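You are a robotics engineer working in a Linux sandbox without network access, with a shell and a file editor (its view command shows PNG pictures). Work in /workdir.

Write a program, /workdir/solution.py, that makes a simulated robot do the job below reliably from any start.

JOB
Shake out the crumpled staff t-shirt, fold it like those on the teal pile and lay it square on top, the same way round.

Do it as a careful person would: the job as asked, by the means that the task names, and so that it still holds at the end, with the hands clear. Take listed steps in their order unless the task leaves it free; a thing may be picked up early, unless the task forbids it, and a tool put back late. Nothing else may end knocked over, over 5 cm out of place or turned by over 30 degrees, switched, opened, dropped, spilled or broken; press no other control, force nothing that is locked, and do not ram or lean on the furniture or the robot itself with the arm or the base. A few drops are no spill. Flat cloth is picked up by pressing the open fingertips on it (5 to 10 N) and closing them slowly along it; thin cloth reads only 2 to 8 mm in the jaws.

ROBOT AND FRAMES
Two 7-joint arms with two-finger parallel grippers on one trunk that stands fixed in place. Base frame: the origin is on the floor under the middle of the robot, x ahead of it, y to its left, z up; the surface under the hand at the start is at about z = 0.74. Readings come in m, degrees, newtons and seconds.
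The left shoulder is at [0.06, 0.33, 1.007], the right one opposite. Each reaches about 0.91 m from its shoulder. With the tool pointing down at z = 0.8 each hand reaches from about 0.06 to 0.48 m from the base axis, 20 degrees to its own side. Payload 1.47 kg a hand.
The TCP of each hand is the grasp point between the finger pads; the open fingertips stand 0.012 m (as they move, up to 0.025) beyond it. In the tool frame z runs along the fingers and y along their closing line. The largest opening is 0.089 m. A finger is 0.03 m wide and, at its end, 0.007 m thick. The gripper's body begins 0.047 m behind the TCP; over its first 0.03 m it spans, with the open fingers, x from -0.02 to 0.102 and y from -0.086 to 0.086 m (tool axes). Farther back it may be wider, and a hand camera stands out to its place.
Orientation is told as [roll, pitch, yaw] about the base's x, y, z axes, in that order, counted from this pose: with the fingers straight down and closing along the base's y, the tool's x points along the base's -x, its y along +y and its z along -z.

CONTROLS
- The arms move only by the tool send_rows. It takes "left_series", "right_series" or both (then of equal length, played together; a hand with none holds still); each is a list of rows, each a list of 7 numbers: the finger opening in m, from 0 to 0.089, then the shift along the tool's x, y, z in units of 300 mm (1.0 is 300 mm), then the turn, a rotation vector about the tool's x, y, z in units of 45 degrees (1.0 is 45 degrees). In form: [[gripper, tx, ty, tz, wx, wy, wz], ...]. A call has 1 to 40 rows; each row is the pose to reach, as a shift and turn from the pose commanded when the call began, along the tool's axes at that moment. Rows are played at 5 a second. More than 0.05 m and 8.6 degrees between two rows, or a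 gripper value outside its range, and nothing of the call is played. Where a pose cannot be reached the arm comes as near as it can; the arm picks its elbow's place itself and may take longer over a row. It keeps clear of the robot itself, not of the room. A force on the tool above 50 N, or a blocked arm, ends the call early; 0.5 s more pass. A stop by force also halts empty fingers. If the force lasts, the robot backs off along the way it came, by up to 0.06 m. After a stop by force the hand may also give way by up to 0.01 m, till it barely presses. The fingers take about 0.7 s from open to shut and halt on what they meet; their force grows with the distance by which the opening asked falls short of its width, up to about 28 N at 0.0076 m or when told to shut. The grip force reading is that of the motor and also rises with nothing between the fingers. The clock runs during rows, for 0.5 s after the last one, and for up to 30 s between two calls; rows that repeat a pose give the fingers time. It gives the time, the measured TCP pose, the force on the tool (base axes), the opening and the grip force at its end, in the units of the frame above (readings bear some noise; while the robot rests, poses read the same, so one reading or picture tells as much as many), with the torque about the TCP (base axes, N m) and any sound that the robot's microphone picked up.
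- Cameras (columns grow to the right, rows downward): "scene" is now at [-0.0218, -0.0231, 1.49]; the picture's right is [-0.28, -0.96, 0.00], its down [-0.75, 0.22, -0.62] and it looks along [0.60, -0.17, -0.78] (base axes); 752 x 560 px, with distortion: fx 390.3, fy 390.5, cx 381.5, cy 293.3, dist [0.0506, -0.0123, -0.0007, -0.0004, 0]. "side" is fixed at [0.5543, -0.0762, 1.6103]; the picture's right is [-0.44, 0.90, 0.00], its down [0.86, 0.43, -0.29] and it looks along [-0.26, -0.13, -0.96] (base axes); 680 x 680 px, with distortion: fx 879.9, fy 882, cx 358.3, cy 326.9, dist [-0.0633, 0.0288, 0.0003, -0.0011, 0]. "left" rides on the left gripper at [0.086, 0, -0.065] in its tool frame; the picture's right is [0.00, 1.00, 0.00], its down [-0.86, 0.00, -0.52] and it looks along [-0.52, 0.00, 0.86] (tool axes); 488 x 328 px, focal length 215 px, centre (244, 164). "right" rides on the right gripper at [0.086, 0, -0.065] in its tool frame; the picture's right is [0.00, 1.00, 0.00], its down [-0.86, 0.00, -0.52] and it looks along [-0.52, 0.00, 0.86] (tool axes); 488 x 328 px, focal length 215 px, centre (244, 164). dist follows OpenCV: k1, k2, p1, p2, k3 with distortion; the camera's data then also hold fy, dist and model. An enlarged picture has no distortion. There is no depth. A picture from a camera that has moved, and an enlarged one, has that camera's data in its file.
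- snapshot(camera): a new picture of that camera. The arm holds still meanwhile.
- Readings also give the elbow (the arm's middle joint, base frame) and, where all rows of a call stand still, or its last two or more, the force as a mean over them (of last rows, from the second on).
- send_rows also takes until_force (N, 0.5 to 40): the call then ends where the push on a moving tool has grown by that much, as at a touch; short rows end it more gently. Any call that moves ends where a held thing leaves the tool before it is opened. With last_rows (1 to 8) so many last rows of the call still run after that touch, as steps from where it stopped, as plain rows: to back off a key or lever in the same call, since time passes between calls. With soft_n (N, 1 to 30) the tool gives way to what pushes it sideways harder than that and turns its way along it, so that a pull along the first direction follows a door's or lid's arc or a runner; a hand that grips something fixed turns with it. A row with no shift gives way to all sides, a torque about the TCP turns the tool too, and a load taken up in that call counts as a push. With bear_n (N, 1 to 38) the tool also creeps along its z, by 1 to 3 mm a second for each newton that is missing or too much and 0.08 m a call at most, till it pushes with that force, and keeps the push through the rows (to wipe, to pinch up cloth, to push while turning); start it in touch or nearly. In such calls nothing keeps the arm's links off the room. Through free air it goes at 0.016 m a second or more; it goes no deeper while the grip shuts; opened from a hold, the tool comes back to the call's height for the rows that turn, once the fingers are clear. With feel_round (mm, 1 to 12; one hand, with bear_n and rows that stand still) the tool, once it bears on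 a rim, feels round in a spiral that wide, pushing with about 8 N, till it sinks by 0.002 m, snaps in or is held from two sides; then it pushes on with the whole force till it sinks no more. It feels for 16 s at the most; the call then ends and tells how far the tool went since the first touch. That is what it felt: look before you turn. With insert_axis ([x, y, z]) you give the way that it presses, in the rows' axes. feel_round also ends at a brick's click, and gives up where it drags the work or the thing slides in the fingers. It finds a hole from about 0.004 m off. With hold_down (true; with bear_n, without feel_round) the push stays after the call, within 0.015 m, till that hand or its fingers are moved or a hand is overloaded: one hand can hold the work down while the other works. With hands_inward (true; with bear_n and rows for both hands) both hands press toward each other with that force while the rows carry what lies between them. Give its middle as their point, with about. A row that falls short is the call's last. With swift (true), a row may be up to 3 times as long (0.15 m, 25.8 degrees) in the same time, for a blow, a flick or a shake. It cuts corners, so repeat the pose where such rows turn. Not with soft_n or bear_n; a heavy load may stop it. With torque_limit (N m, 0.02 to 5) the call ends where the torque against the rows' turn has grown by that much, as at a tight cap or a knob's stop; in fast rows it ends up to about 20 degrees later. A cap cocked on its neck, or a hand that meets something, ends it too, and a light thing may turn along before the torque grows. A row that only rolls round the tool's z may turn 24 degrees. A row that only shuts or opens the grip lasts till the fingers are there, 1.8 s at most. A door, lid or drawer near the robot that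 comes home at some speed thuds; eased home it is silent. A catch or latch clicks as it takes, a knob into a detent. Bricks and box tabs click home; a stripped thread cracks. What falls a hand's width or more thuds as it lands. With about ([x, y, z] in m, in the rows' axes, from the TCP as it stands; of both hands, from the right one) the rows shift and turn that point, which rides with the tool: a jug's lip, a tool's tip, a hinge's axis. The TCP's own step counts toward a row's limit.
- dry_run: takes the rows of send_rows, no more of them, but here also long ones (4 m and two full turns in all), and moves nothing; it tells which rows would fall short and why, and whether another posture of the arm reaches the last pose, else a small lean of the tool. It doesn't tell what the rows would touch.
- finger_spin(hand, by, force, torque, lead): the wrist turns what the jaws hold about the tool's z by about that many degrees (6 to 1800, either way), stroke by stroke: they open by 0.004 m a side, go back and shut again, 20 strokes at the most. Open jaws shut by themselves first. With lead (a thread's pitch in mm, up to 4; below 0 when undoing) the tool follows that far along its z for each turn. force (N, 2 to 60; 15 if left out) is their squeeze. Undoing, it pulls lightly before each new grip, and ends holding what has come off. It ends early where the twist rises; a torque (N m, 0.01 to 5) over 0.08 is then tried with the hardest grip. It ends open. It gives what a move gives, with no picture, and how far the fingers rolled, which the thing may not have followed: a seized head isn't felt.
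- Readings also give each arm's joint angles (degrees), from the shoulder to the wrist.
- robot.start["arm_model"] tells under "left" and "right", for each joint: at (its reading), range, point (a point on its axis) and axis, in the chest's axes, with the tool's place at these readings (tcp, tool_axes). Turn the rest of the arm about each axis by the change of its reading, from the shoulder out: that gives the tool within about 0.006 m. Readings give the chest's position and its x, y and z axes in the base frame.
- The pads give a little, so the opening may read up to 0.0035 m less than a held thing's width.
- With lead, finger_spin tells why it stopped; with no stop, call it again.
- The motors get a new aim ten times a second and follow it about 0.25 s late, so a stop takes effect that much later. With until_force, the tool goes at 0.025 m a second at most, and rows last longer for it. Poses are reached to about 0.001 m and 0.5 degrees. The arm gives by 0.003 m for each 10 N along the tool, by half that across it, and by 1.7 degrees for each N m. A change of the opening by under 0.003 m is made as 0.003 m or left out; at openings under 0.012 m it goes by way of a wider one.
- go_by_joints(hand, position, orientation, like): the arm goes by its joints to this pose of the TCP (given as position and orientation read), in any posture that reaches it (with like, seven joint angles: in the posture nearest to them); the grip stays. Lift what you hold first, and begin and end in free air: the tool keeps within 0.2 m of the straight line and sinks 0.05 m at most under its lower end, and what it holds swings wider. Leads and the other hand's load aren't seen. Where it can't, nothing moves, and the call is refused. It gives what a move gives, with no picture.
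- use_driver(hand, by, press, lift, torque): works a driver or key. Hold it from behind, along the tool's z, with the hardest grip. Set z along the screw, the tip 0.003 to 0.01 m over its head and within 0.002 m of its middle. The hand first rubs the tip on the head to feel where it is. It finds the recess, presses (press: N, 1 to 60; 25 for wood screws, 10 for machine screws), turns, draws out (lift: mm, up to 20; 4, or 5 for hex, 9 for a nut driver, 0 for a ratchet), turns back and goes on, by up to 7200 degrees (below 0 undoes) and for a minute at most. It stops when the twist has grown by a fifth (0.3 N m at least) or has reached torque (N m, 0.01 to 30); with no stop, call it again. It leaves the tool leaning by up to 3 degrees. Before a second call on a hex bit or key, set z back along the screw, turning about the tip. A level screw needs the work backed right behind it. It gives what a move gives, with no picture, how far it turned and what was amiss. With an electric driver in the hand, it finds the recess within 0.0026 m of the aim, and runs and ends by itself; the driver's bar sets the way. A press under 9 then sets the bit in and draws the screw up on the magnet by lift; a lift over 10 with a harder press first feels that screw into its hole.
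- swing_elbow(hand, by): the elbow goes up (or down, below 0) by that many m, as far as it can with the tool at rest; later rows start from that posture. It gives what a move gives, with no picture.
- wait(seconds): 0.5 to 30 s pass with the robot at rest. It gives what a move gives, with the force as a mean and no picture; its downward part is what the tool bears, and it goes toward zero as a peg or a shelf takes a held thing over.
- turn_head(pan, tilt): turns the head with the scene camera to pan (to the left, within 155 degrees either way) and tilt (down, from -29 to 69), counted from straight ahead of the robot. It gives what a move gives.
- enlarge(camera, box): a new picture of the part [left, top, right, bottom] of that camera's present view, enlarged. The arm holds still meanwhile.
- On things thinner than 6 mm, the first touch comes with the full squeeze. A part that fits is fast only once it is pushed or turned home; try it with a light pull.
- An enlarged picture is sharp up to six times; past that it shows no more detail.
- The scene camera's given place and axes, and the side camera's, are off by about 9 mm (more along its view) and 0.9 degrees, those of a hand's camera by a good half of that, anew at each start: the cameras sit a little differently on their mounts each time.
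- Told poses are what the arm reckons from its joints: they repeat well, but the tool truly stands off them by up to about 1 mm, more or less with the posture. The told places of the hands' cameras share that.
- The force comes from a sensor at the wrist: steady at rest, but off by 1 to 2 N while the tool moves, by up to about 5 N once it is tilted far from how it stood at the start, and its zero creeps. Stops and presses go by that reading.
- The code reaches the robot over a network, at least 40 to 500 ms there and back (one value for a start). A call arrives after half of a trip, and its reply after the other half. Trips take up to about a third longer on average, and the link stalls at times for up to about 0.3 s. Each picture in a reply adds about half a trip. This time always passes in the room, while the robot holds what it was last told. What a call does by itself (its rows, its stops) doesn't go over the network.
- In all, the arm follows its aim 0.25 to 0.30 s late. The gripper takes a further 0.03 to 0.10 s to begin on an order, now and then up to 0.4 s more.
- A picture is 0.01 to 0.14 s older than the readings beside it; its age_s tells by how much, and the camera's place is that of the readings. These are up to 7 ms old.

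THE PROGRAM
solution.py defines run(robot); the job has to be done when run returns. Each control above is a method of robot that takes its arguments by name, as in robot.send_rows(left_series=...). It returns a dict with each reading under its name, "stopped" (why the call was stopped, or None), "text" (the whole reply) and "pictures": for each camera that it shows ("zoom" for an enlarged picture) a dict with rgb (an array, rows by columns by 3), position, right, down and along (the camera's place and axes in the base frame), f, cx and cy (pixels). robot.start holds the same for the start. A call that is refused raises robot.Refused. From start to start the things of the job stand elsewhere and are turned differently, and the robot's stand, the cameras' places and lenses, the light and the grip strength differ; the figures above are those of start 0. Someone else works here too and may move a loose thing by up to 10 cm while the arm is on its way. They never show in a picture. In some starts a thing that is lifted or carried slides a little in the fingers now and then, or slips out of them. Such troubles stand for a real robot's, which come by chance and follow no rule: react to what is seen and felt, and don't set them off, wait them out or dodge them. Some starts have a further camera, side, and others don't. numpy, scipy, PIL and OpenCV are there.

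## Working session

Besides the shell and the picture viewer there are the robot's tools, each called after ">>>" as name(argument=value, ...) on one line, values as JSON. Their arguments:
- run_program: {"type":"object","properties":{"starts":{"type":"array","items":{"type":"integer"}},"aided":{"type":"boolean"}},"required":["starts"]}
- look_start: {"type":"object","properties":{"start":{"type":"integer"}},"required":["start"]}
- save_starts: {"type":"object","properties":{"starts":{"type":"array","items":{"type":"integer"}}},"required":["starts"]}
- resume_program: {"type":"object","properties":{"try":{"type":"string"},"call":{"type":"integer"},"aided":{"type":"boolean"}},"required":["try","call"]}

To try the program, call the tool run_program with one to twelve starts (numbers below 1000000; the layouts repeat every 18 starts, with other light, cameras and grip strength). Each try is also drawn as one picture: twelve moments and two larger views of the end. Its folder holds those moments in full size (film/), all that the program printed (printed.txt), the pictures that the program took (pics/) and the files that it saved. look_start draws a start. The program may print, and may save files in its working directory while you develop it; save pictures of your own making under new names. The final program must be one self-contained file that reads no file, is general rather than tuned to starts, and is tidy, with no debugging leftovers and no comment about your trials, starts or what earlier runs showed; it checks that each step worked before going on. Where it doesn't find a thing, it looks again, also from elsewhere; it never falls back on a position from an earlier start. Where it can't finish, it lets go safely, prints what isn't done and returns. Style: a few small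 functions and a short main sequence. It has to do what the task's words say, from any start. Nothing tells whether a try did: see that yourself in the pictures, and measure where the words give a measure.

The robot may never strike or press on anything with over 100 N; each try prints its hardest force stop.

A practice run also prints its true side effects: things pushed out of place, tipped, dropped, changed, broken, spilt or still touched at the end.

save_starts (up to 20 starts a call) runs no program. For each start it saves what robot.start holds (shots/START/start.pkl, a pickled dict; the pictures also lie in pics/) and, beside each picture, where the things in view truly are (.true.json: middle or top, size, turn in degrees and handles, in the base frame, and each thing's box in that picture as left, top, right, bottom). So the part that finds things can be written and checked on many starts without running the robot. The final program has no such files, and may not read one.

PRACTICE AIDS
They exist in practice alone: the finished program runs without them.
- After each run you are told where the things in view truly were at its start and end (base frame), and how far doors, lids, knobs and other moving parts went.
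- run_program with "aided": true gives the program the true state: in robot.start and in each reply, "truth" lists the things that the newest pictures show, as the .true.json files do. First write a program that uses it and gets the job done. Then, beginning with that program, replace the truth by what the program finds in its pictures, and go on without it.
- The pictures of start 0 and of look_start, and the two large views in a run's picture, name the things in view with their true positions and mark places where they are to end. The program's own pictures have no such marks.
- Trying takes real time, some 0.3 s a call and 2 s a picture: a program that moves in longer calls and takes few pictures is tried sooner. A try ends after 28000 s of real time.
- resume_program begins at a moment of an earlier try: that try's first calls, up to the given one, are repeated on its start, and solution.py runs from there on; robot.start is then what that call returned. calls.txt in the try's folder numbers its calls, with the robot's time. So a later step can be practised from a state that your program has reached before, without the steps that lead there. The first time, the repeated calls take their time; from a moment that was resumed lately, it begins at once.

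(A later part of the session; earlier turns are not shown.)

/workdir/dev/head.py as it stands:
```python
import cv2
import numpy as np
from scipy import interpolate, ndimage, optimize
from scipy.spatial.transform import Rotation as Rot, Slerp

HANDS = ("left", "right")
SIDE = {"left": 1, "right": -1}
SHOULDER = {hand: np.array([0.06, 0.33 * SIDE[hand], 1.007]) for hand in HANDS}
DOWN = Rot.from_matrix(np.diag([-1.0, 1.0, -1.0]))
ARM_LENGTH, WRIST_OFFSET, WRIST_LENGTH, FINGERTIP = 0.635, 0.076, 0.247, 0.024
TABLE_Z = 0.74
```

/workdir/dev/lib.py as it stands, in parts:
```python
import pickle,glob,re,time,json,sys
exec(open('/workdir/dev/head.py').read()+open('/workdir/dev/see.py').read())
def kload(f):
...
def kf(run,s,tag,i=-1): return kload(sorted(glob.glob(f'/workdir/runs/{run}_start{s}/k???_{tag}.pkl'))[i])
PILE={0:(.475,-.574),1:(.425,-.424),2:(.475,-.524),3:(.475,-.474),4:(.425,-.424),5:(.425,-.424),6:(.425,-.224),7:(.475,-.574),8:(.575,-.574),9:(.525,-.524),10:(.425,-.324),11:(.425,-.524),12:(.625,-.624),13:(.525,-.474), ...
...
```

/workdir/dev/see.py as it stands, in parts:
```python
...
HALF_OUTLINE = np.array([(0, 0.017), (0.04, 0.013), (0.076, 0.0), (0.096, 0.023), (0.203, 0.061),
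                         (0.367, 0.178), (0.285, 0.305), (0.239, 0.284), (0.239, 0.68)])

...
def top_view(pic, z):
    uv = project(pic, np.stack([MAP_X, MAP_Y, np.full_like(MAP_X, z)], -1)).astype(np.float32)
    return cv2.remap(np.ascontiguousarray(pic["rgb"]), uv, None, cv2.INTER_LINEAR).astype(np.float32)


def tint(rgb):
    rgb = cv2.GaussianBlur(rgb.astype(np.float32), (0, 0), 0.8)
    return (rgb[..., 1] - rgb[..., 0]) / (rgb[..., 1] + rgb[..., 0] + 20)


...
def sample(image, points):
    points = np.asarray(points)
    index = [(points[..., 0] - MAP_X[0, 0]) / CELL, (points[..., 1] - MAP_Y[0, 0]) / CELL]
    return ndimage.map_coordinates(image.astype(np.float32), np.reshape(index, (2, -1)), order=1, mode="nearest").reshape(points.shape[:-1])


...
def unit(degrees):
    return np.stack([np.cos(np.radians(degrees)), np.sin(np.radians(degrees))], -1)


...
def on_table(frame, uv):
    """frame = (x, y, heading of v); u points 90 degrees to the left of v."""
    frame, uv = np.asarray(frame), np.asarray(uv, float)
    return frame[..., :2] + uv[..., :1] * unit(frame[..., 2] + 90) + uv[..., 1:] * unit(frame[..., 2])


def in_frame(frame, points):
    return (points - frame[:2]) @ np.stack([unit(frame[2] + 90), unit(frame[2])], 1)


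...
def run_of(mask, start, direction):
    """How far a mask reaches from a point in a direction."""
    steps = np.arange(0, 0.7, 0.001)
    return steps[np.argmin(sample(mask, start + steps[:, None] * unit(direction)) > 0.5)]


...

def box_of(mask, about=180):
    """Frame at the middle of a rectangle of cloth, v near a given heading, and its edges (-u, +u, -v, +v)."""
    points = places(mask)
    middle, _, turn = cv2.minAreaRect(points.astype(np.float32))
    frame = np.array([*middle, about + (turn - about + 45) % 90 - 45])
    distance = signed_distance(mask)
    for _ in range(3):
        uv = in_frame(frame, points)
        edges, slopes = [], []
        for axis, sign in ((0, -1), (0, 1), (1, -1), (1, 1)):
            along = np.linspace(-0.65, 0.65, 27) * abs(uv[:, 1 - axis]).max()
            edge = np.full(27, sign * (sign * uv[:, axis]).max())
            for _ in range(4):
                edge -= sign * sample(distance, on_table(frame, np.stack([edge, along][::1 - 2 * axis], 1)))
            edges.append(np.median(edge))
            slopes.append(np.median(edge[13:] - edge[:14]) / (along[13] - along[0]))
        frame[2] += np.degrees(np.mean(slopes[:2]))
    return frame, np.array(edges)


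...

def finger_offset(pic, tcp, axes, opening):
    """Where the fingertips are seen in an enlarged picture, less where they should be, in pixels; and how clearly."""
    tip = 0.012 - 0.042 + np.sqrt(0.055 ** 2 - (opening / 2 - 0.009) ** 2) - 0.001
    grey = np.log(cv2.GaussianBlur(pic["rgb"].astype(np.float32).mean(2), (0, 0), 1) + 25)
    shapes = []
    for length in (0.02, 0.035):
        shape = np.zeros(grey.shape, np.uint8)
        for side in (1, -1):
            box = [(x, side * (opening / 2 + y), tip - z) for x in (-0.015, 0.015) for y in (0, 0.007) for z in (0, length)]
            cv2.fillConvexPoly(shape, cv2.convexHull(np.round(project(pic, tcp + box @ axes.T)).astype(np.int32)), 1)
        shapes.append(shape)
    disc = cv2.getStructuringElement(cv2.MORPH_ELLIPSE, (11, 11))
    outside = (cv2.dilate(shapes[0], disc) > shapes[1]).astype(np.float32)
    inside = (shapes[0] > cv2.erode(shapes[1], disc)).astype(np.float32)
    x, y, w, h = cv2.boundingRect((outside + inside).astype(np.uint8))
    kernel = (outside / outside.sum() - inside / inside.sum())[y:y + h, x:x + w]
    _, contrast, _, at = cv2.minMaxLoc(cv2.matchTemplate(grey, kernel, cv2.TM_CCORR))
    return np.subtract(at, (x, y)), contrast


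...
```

View /workdir/dev/m.png

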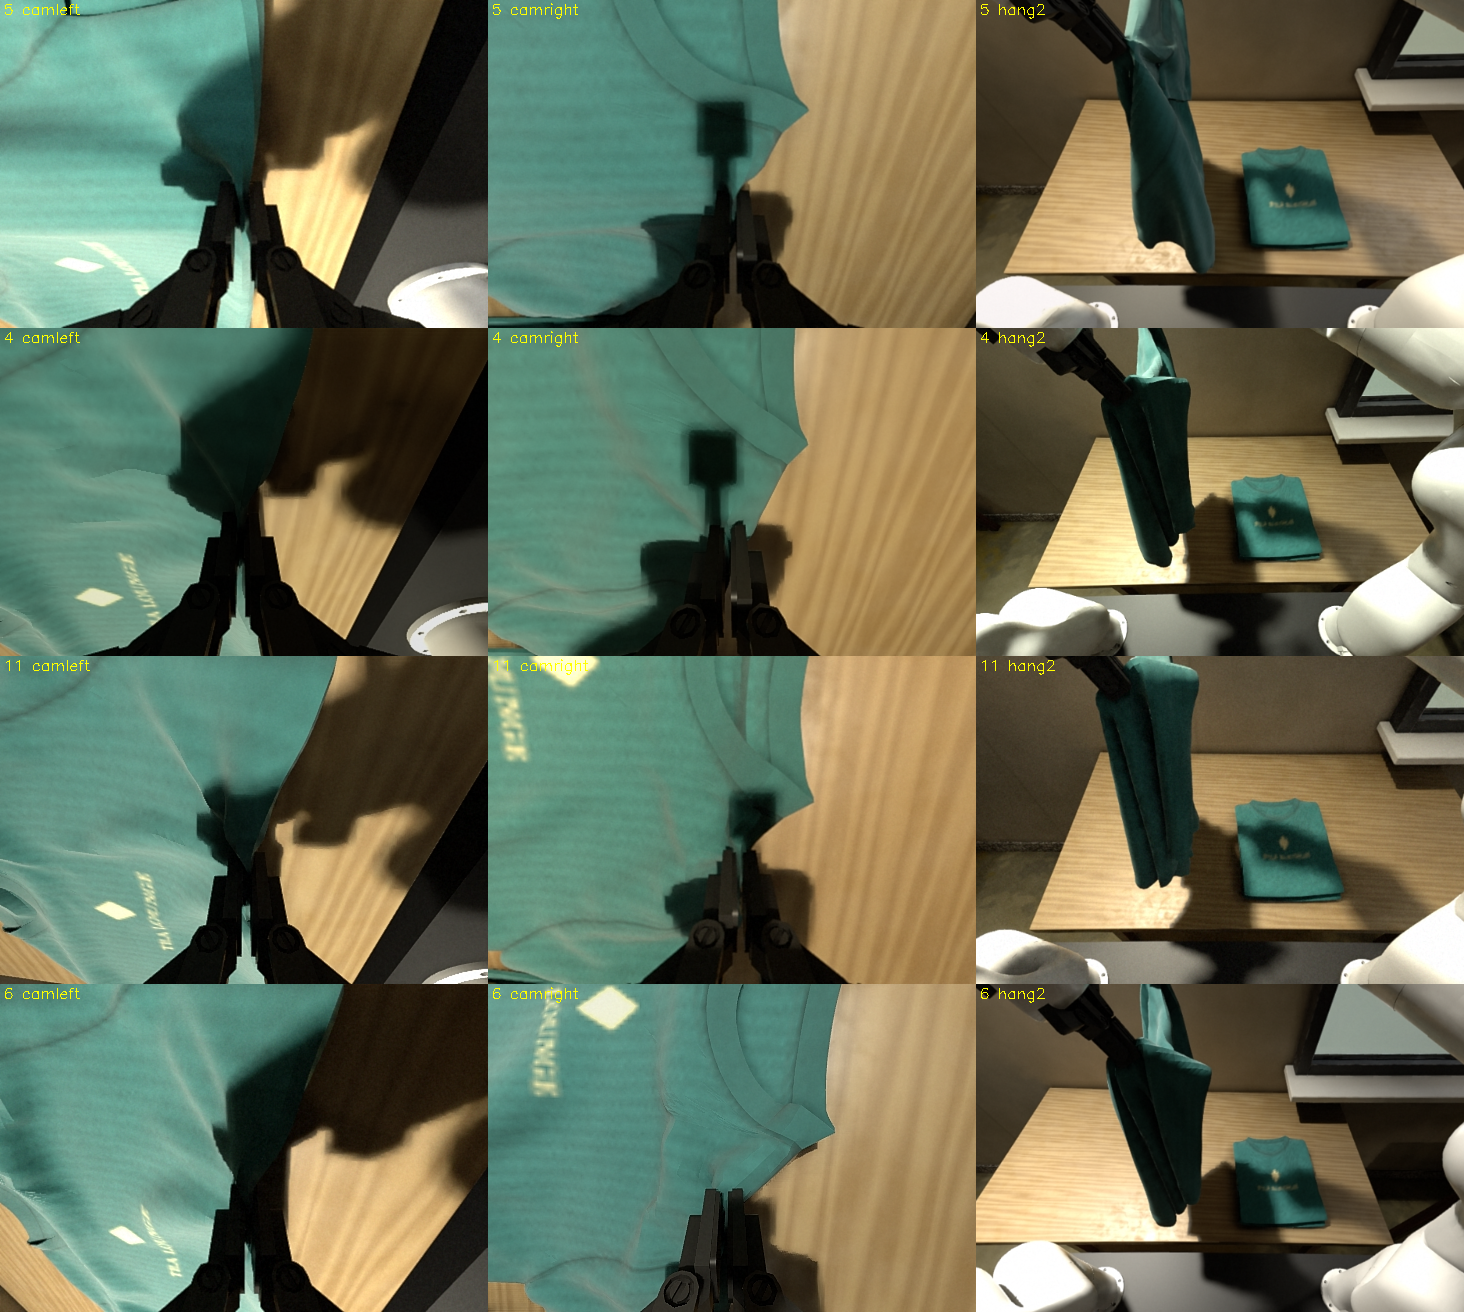

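```bash
cd /workdir
cp dev/steps.py dev/steps6.py
python3 - <<'E'
s=open('/workdir/dev/see.py').read()
s=s.replace("(0.239, 0.284), (0.239, 0.68)])","(0.239, 0.284), (0.239, 0.695)])")
a=s.index("def box_of("); b=s.index("def finger_offset(")
s=s[:a]+'''def side_of(mask, middle, direction, half):
    """Distance from a point to the straight side of a mask that faces a direction, and the way it truly faces."""
    across = np.linspace(-half, half, 16)
    reach = np.array([run_of(mask, middle + offset * unit(direction + 90), direction) for offset in across])
    return np.median(reach), direction - np.degrees(np.arctan(np.median(reach[8:] - reach[:8]) / (across[8] - across[0])))


def pile_top(pic, z, frame, size=None):
    """Frame (v toward the robot) and size of the pile's top. With the size known, its left side may be covered."""
    mask = ndimage.binary_fill_holes(tint(top_view(pic, z)) > 0.06)
    shrink = (pic["position"][2] - z) / (pic["position"][2] - TABLE_Z)
    for _ in range(3):
        sides = [side_of(mask, frame[:2], frame[2] + turn, 0.09) for turn in (-90, 90, 180, 0)]
        edges = np.array([-1, 1, -1, 1]) * [reach for reach, _ in sides]
        foot = (edges - (1 - shrink) * in_frame(frame, pic["position"][:2]).repeat(2)) / shrink
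        left, right, far, near = np.where(abs(foot) < abs(edges), foot, edges)
        left = left if size is None else right - size[0]
        frame = np.r_[on_table(frame, ((left + right) / 2, (far + near) / 2)), (sides[1][1] - 90 + sides[3][1]) / 2]
    return frame, np.array([right - left, near - far])


'''+s[b:]
s=s.replace('''    steps = np.arange(0, 0.7, 0.001)
    return steps[np.argmin(sample(mask, start + steps[:, None] * unit(direction)) > 0.5)]''','''    steps = np.arange(0, 0.7, 0.0005)
    return steps[np.argmin(sample(mask, start + steps[:, None] * unit(direction)) > 0.5)]''')
s=s.replace("ndimage.map_coordinates(image.astype(np.float32), np.reshape(index, (2, -1)), order=1, mode=\"nearest\")","ndimage.map_coordinates(image, np.reshape(index, (2, -1)), float, order=1, mode=\"nearest\")")
open('/workdir/dev/see.py','w').write(s)
E
python3 - <<'E'
exec(open('/workdir/dev/lib.py').read())
T={1:(0.451,-0.178,-88),2:(0.472,-0.193,-88),13:(.525,-.209,-87),8:(.569,-.225,-87)}
for s in [5,4,1,11,6,3,2,13,8,12]:
    pic=kf('010',s,'scene'); t0=time.time(); fr,size=pile_top(pic,0.779,np.array([PILE[s][0]+0.02,PILE[s][1]+0.02,180.]))
    o=f'{s} {np.round(fr-[*PILE[s],181],3)} {np.round(size,3)} {time.time()-t0:.2f}'
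    if s!=12:
        fr2,size2=pile_top(kf('010',s,'pushed'),0.779,np.array([0.48,-0.19,180.]),size); o+=f' | {np.round(fr2,3)} {np.round(size2,3)} {T.get(s)}'
    print(o)
E
```

```text
5 [-1.600e-02 -2.000e-03 -2.491e+00] [0.261 0.333] 0.14 | [ 4.30e-01 -1.79e-01  1.80e+02] [0.261 0.333] None
4 [-1.400e-02 -3.000e-03 -3.384e+00] [0.265 0.336] 0.10 | [  0.436  -0.181 179.702] [0.265 0.336] None
1 [-0.014 -0.004 -2.938] [0.264 0.334] 0.08 | [  0.436  -0.183 179.403] [0.264 0.334] (0.451, -0.178, -88)
11 [-0.018  0.    -2.491] [0.26  0.332] 0.10 | [ 4.37000e-01 -1.79000e-01  1.80075e+02] [0.26  0.333] None
6 [-1.400e-02  1.000e-03 -2.937e+00] [0.268 0.333] 0.12 | [ 4.12e-01 -1.76e-01  1.80e+02] [0.268 0.332] None
3 [-1.600e-02 -2.000e-03 -3.086e+00] [0.263 0.333] 0.09 | [  0.456  -0.195 180.   ] [0.263 0.334] None
2 [-1.400e-02 -1.000e-03 -2.938e+00] [0.263 0.332] 0.09 | [  0.458  -0.196 179.105] [0.263 0.335] (0.472, -0.193, -88)
13 [-0.018  0.    -2.193] [0.261 0.328] 0.23 | [  0.509  -0.212 180.597] [0.261 0.33 ] (0.525, -0.209, -87)
8 [-2.000e-02 -3.000e-03 -3.382e+00] [0.261 0.328] 0.10 | [  0.55   -0.229 179.404] [0.261 0.328] (0.569, -0.225, -87)
12 [-2.000e-02  1.000e-03 -2.193e+00] [0.257 0.324] 0.09
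```

```bash
cd /workdir && ls dev runs | head -100 && cat dev/head.py dev/see.py
```

```text
dev:
dbg.py
e1.py
e2.py
e3.py
e4.py
e5.py
e6.py
fake.py
fake2.py
geo.py
head.py
k1.py
kv.py
lib.py
lib0.py
lib1.py
m.png
m1.png
m2.png
mk.sh
mont.py
rig.py
rig_old.py
see.py
see_old.py
starts0.png
starts1.png
steps.py
steps5.py
steps6.py
t1.py
top.png
tops.py

runs:
002_start12
003_start5
004_start13
004_start3
004_start5
004_start6
005_start1
005_start11
005_start12
005_start13
005_start16
005_start2
005_start3
005_start4
005_start5
005_start6
005_start8
005_start9
006_start1
006_start11
006_start12
006_start13
006_start16
006_start2
006_start3
006_start4
006_start5
006_start6
006_start8
006_start9
007_start1
007_start11
007_start12
007_start13
007_start16
007_start2
007_start3
007_start4
007_start5
007_start6
007_start8
007_start9
008_start6
009_start12
009_start16
010_start1
010_start11
010_start12
010_start13
010_start16
010_start2
010_start3
010_start4
010_start5
010_start6
010_start8
010_start9
import cv2
import numpy as np
from scipy import interpolate, ndimage, optimize
from scipy.spatial.transform import Rotation as Rot, Slerp

HANDS = ("left", "right")
SIDE = {"left": 1, "right": -1}
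SHOULDER = {hand: np.array([0.06, 0.33 * SIDE[hand], 1.007]) for hand in HANDS}
DOWN = Rot.from_matrix(np.diag([-1.0, 1.0, -1.0]))
ARM_LENGTH, WRIST_OFFSET, WRIST_LENGTH, FINGERTIP = 0.635, 0.076, 0.247, 0.024
TABLE_Z = 0.74

# ---------------------------------------------------------------- seeing
CELL = 0.002
MAP_X, MAP_Y = np.meshgrid(np.arange(0.1, 1.15, CELL), np.arange(-0.95, 0.95, CELL), indexing="ij")
HALF_OUTLINE = np.array([(0, 0.017), (0.04, 0.013), (0.076, 0.0), (0.096, 0.023), (0.203, 0.061),
                         (0.367, 0.178), (0.285, 0.305), (0.239, 0.284), (0.239, 0.695)])


def project(pic, points):
    d = np.asarray(points) - pic["position"]
    depth = np.maximum(d @ pic["along"], 1e-3)
    x, y = d @ pic["right"] / depth, d @ pic["down"] / depth
    if pic.get("dist") is not None:
        k1, k2, p1, p2, k3 = pic["dist"]
        r2 = np.minimum(x * x + y * y, 3)
        k = 1 + r2 * (k1 + r2 * (k2 + r2 * k3))
        x, y = x * k + 2 * p1 * x * y + p2 * (r2 + 2 * x * x), y * k + 2 * p2 * x * y + p1 * (r2 + 2 * y * y)
    return np.stack([pic["f"] * x + pic["cx"], pic.get("fy", pic["f"]) * y + pic["cy"]], -1)


def corrected(pic, error):
    axes = np.stack([pic["right"], pic["down"], pic["along"]], 1)
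    right, down, along = (axes @ Rot.from_rotvec(error[3:]).as_matrix()).T
    return dict(pic, position=pic["position"] + axes @ error[:3], right=right, down=down, along=along)


def top_view(pic, z):
    uv = project(pic, np.stack([MAP_X, MAP_Y, np.full_like(MAP_X, z)], -1)).astype(np.float32)
    return cv2.remap(np.ascontiguousarray(pic["rgb"]), uv, None, cv2.INTER_LINEAR).astype(np.float32)


def tint(rgb):
    rgb = cv2.GaussianBlur(rgb.astype(np.float32), (0, 0), 0.8)
    return (rgb[..., 1] - rgb[..., 0]) / (rgb[..., 1] + rgb[..., 0] + 20)


def places(mask):
    return np.stack([MAP_X[mask], MAP_Y[mask]], 1)


def sample(image, points):
    points = np.asarray(points)
    index = [(points[..., 0] - MAP_X[0, 0]) / CELL, (points[..., 1] - MAP_Y[0, 0]) / CELL]
    return ndimage.map_coordinates(image, np.reshape(index, (2, -1)), float, order=1, mode="nearest").reshape(points.shape[:-1])


def signed_distance(mask):
    return (ndimage.distance_transform_edt(~mask) - ndimage.distance_transform_edt(mask) + mask - 0.5) * CELL


def blobs(mask, least):
    labels, n = ndimage.label(ndimage.binary_opening(mask, iterations=1))
    sizes = np.bincount(labels.ravel())[1:] * CELL ** 2
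    return [ndimage.binary_fill_holes(labels == i + 1) for i in np.argsort(-sizes) if sizes[i] > least]


def unit(degrees):
    return np.stack([np.cos(np.radians(degrees)), np.sin(np.radians(degrees))], -1)


def heading(v):
    return np.degrees(np.arctan2(v[1], v[0]))


def on_table(frame, uv):
    """frame = (x, y, heading of v); u points 90 degrees to the left of v."""
    frame, uv = np.asarray(frame), np.asarray(uv, float)
    return frame[..., :2] + uv[..., :1] * unit(frame[..., 2] + 90) + uv[..., 1:] * unit(frame[..., 2])


def in_frame(frame, points):
    return (points - frame[:2]) @ np.stack([unit(frame[2] + 90), unit(frame[2])], 1)


def outline():
    """Points round the flat shirt, 5 mm apart, and their outward normals."""
    corners = np.vstack([HALF_OUTLINE, HALF_OUTLINE[::-1] * (-1, 1)])
    points, normals = [], []
    for a, b in zip(corners, corners[1:]):
        length = np.linalg.norm(b - a)
        for share in np.arange(0.0025, length, 0.005) / length:
            points.append(a + share * (b - a))
            normals.append(unit(heading(b - a) - 90))
    return np.array(points), np.array(normals)


EDGE, NORMAL = outline()
U, V = EDGE.T


def edge_gaps(distance, frames, part):
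    """How far each point of a part of the outline lies from a like-facing edge of the cloth."""
    frames = np.asarray(frames)[..., None, :]
    on, inside, outside = (sample(distance, on_table(frames, EDGE[part] + out * NORMAL[part])) - out for out in (0, -0.02, 0.02))
    return abs(on) + 0.3 * np.maximum(inside, 0) + 0.3 * np.maximum(-outside, 0)


def refine(distance, frame, part):
    def miss(step):
        return np.r_[np.minimum(edge_gaps(distance, frame + step * (1, 1, 100), part), 0.025), 0.1 * step]
    def slope(step):
        return np.stack([miss(step + e) - miss(step - e) for e in 0.0005 * np.eye(3)], 1) / 0.001
    fit = optimize.least_squares(miss, np.zeros(3), slope, loss="cauchy", f_scale=0.005, x_scale=0.01, max_nfev=20)
    return frame + fit.x * (1, 1, 100)


def fit_part(mask, anchor, part, headings):
    """The frame, with a point of the outline on the cloth's edge, in which a part of the outline fits best."""
    distance = signed_distance(mask)
    rim = places(mask & ~ndimage.binary_erosion(mask))
    rim = rim[np.unique(np.round(rim / 0.008), axis=0, return_index=True)[1]]
    frames = np.array([(*(point - anchor * unit(turn)), turn) for point in rim for turn in headings])
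    rough = np.minimum(edge_gaps(distance, frames, np.flatnonzero(part)[::4]), 0.02).mean(1)
    fits = [refine(distance, frame, part) for frame in frames[np.argsort(rough)[:30]]]
    gaps = np.minimum(edge_gaps(distance, fits, part), 0.03).mean(1)
    return fits[np.argmin(gaps)], gaps.min()


def run_of(mask, start, direction):
    """How far a mask reaches from a point in a direction."""
    steps = np.arange(0, 0.7, 0.0005)
    return steps[np.argmin(sample(mask, start + steps[:, None] * unit(direction)) > 0.5)]


def table_edges(pic, inside):
    """Near, far and left edge of the table top round a point on it."""
    view = top_view(pic, TABLE_Z)
    bare = ndimage.binary_erosion(tint(view) < 0.04, iterations=5) & view.any(2)
    light = np.where(bare, np.log(view.sum(2) + 30), np.nan)
    i, j = ((inside - (MAP_X[0, 0], MAP_Y[0, 0])) / CELL).astype(int)

    def run_length(strip):
        fall = np.ma.median(np.ma.masked_invalid(strip[:-6] - strip[6:]), axis=1).filled(0)
        return CELL * (np.argmax(fall > 0.5 * fall.max()) + 5)
    across = light[:, j - 150:j + 150]
    near, far = inside[0] - run_length(across[i::-1]), inside[0] + run_length(across[i:])
    along = light[(MAP_X[:, 0] > near + 0.1) & (MAP_X[:, 0] < far - 0.1), j:]
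    return near, far, inside[1] + run_length(along.T)


def side_of(mask, middle, direction, half):
    """Distance from a point to the straight side of a mask that faces a direction, and the way it truly faces."""
    across = np.linspace(-half, half, 16)
    reach = np.array([run_of(mask, middle + offset * unit(direction + 90), direction) for offset in across])
    return np.median(reach), direction - np.degrees(np.arctan(np.median(reach[8:] - reach[:8]) / (across[8] - across[0])))


def pile_top(pic, z, frame, size=None):
    """Frame (v toward the robot) and size of the pile's top. With the size known, its left side may be covered."""
    mask = ndimage.binary_fill_holes(tint(top_view(pic, z)) > 0.06)
    shrink = (pic["position"][2] - z) / (pic["position"][2] - TABLE_Z)
    for _ in range(3):
        sides = [side_of(mask, frame[:2], frame[2] + turn, 0.09) for turn in (-90, 90, 180, 0)]
        edges = np.array([-1, 1, -1, 1]) * [reach for reach, _ in sides]
        foot = (edges - (1 - shrink) * in_frame(frame, pic["position"][:2]).repeat(2)) / shrink
        left, right, far, near = np.where(abs(foot) < abs(edges), foot, edges)
        left = left if size is None else right - size[0]
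        frame = np.r_[on_table(frame, ((left + right) / 2, (far + near) / 2)), (sides[1][1] - 90 + sides[3][1]) / 2]
    return frame, np.array([right - left, near - far])


def finger_offset(pic, tcp, axes, opening):
    """Where the fingertips are seen in an enlarged picture, less where they should be, in pixels; and how clearly."""
    tip = 0.012 - 0.042 + np.sqrt(0.055 ** 2 - (opening / 2 - 0.009) ** 2) - 0.001
    grey = np.log(cv2.GaussianBlur(pic["rgb"].astype(np.float32).mean(2), (0, 0), 1) + 25)
    shapes = []
    for length in (0.02, 0.035):
        shape = np.zeros(grey.shape, np.uint8)
        for side in (1, -1):
            box = [(x, side * (opening / 2 + y), tip - z) for x in (-0.015, 0.015) for y in (0, 0.007) for z in (0, length)]
            cv2.fillConvexPoly(shape, cv2.convexHull(np.round(project(pic, tcp + box @ axes.T)).astype(np.int32)), 1)
        shapes.append(shape)
    disc = cv2.getStructuringElement(cv2.MORPH_ELLIPSE, (11, 11))
    outside = (cv2.dilate(shapes[0], disc) > shapes[1]).astype(np.float32)
    inside = (shapes[0] > cv2.erode(shapes[1], disc)).astype(np.float32)
    x, y, w, h = cv2.boundingRect((outside + inside).astype(np.uint8))
    kernel = (outside / outside.sum() - inside / inside.sum())[y:y + h, x:x + w]
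    _, contrast, _, at = cv2.minMaxLoc(cv2.matchTemplate(grey, kernel, cv2.TM_CCORR))
    return np.subtract(at, (x, y)), contrast


def camera_error(sightings):
    """Shift and turn of the head camera on its mount, from (picture, point, pixel) triples."""
    def miss(error):
        off = [(project(corrected(pic, error), point) - pixel) / pic["f"] / 0.0015 for pic, point, pixel in sightings]
        return np.r_[np.ravel(off), error / [0.009, 0.009, 0.015, 0.016, 0.016, 0.016]]
    fit = optimize.least_squares(miss, np.zeros(6), loss="soft_l1", x_scale=0.01)
    return fit.x, abs(fit.fun[:-6]).max()
```

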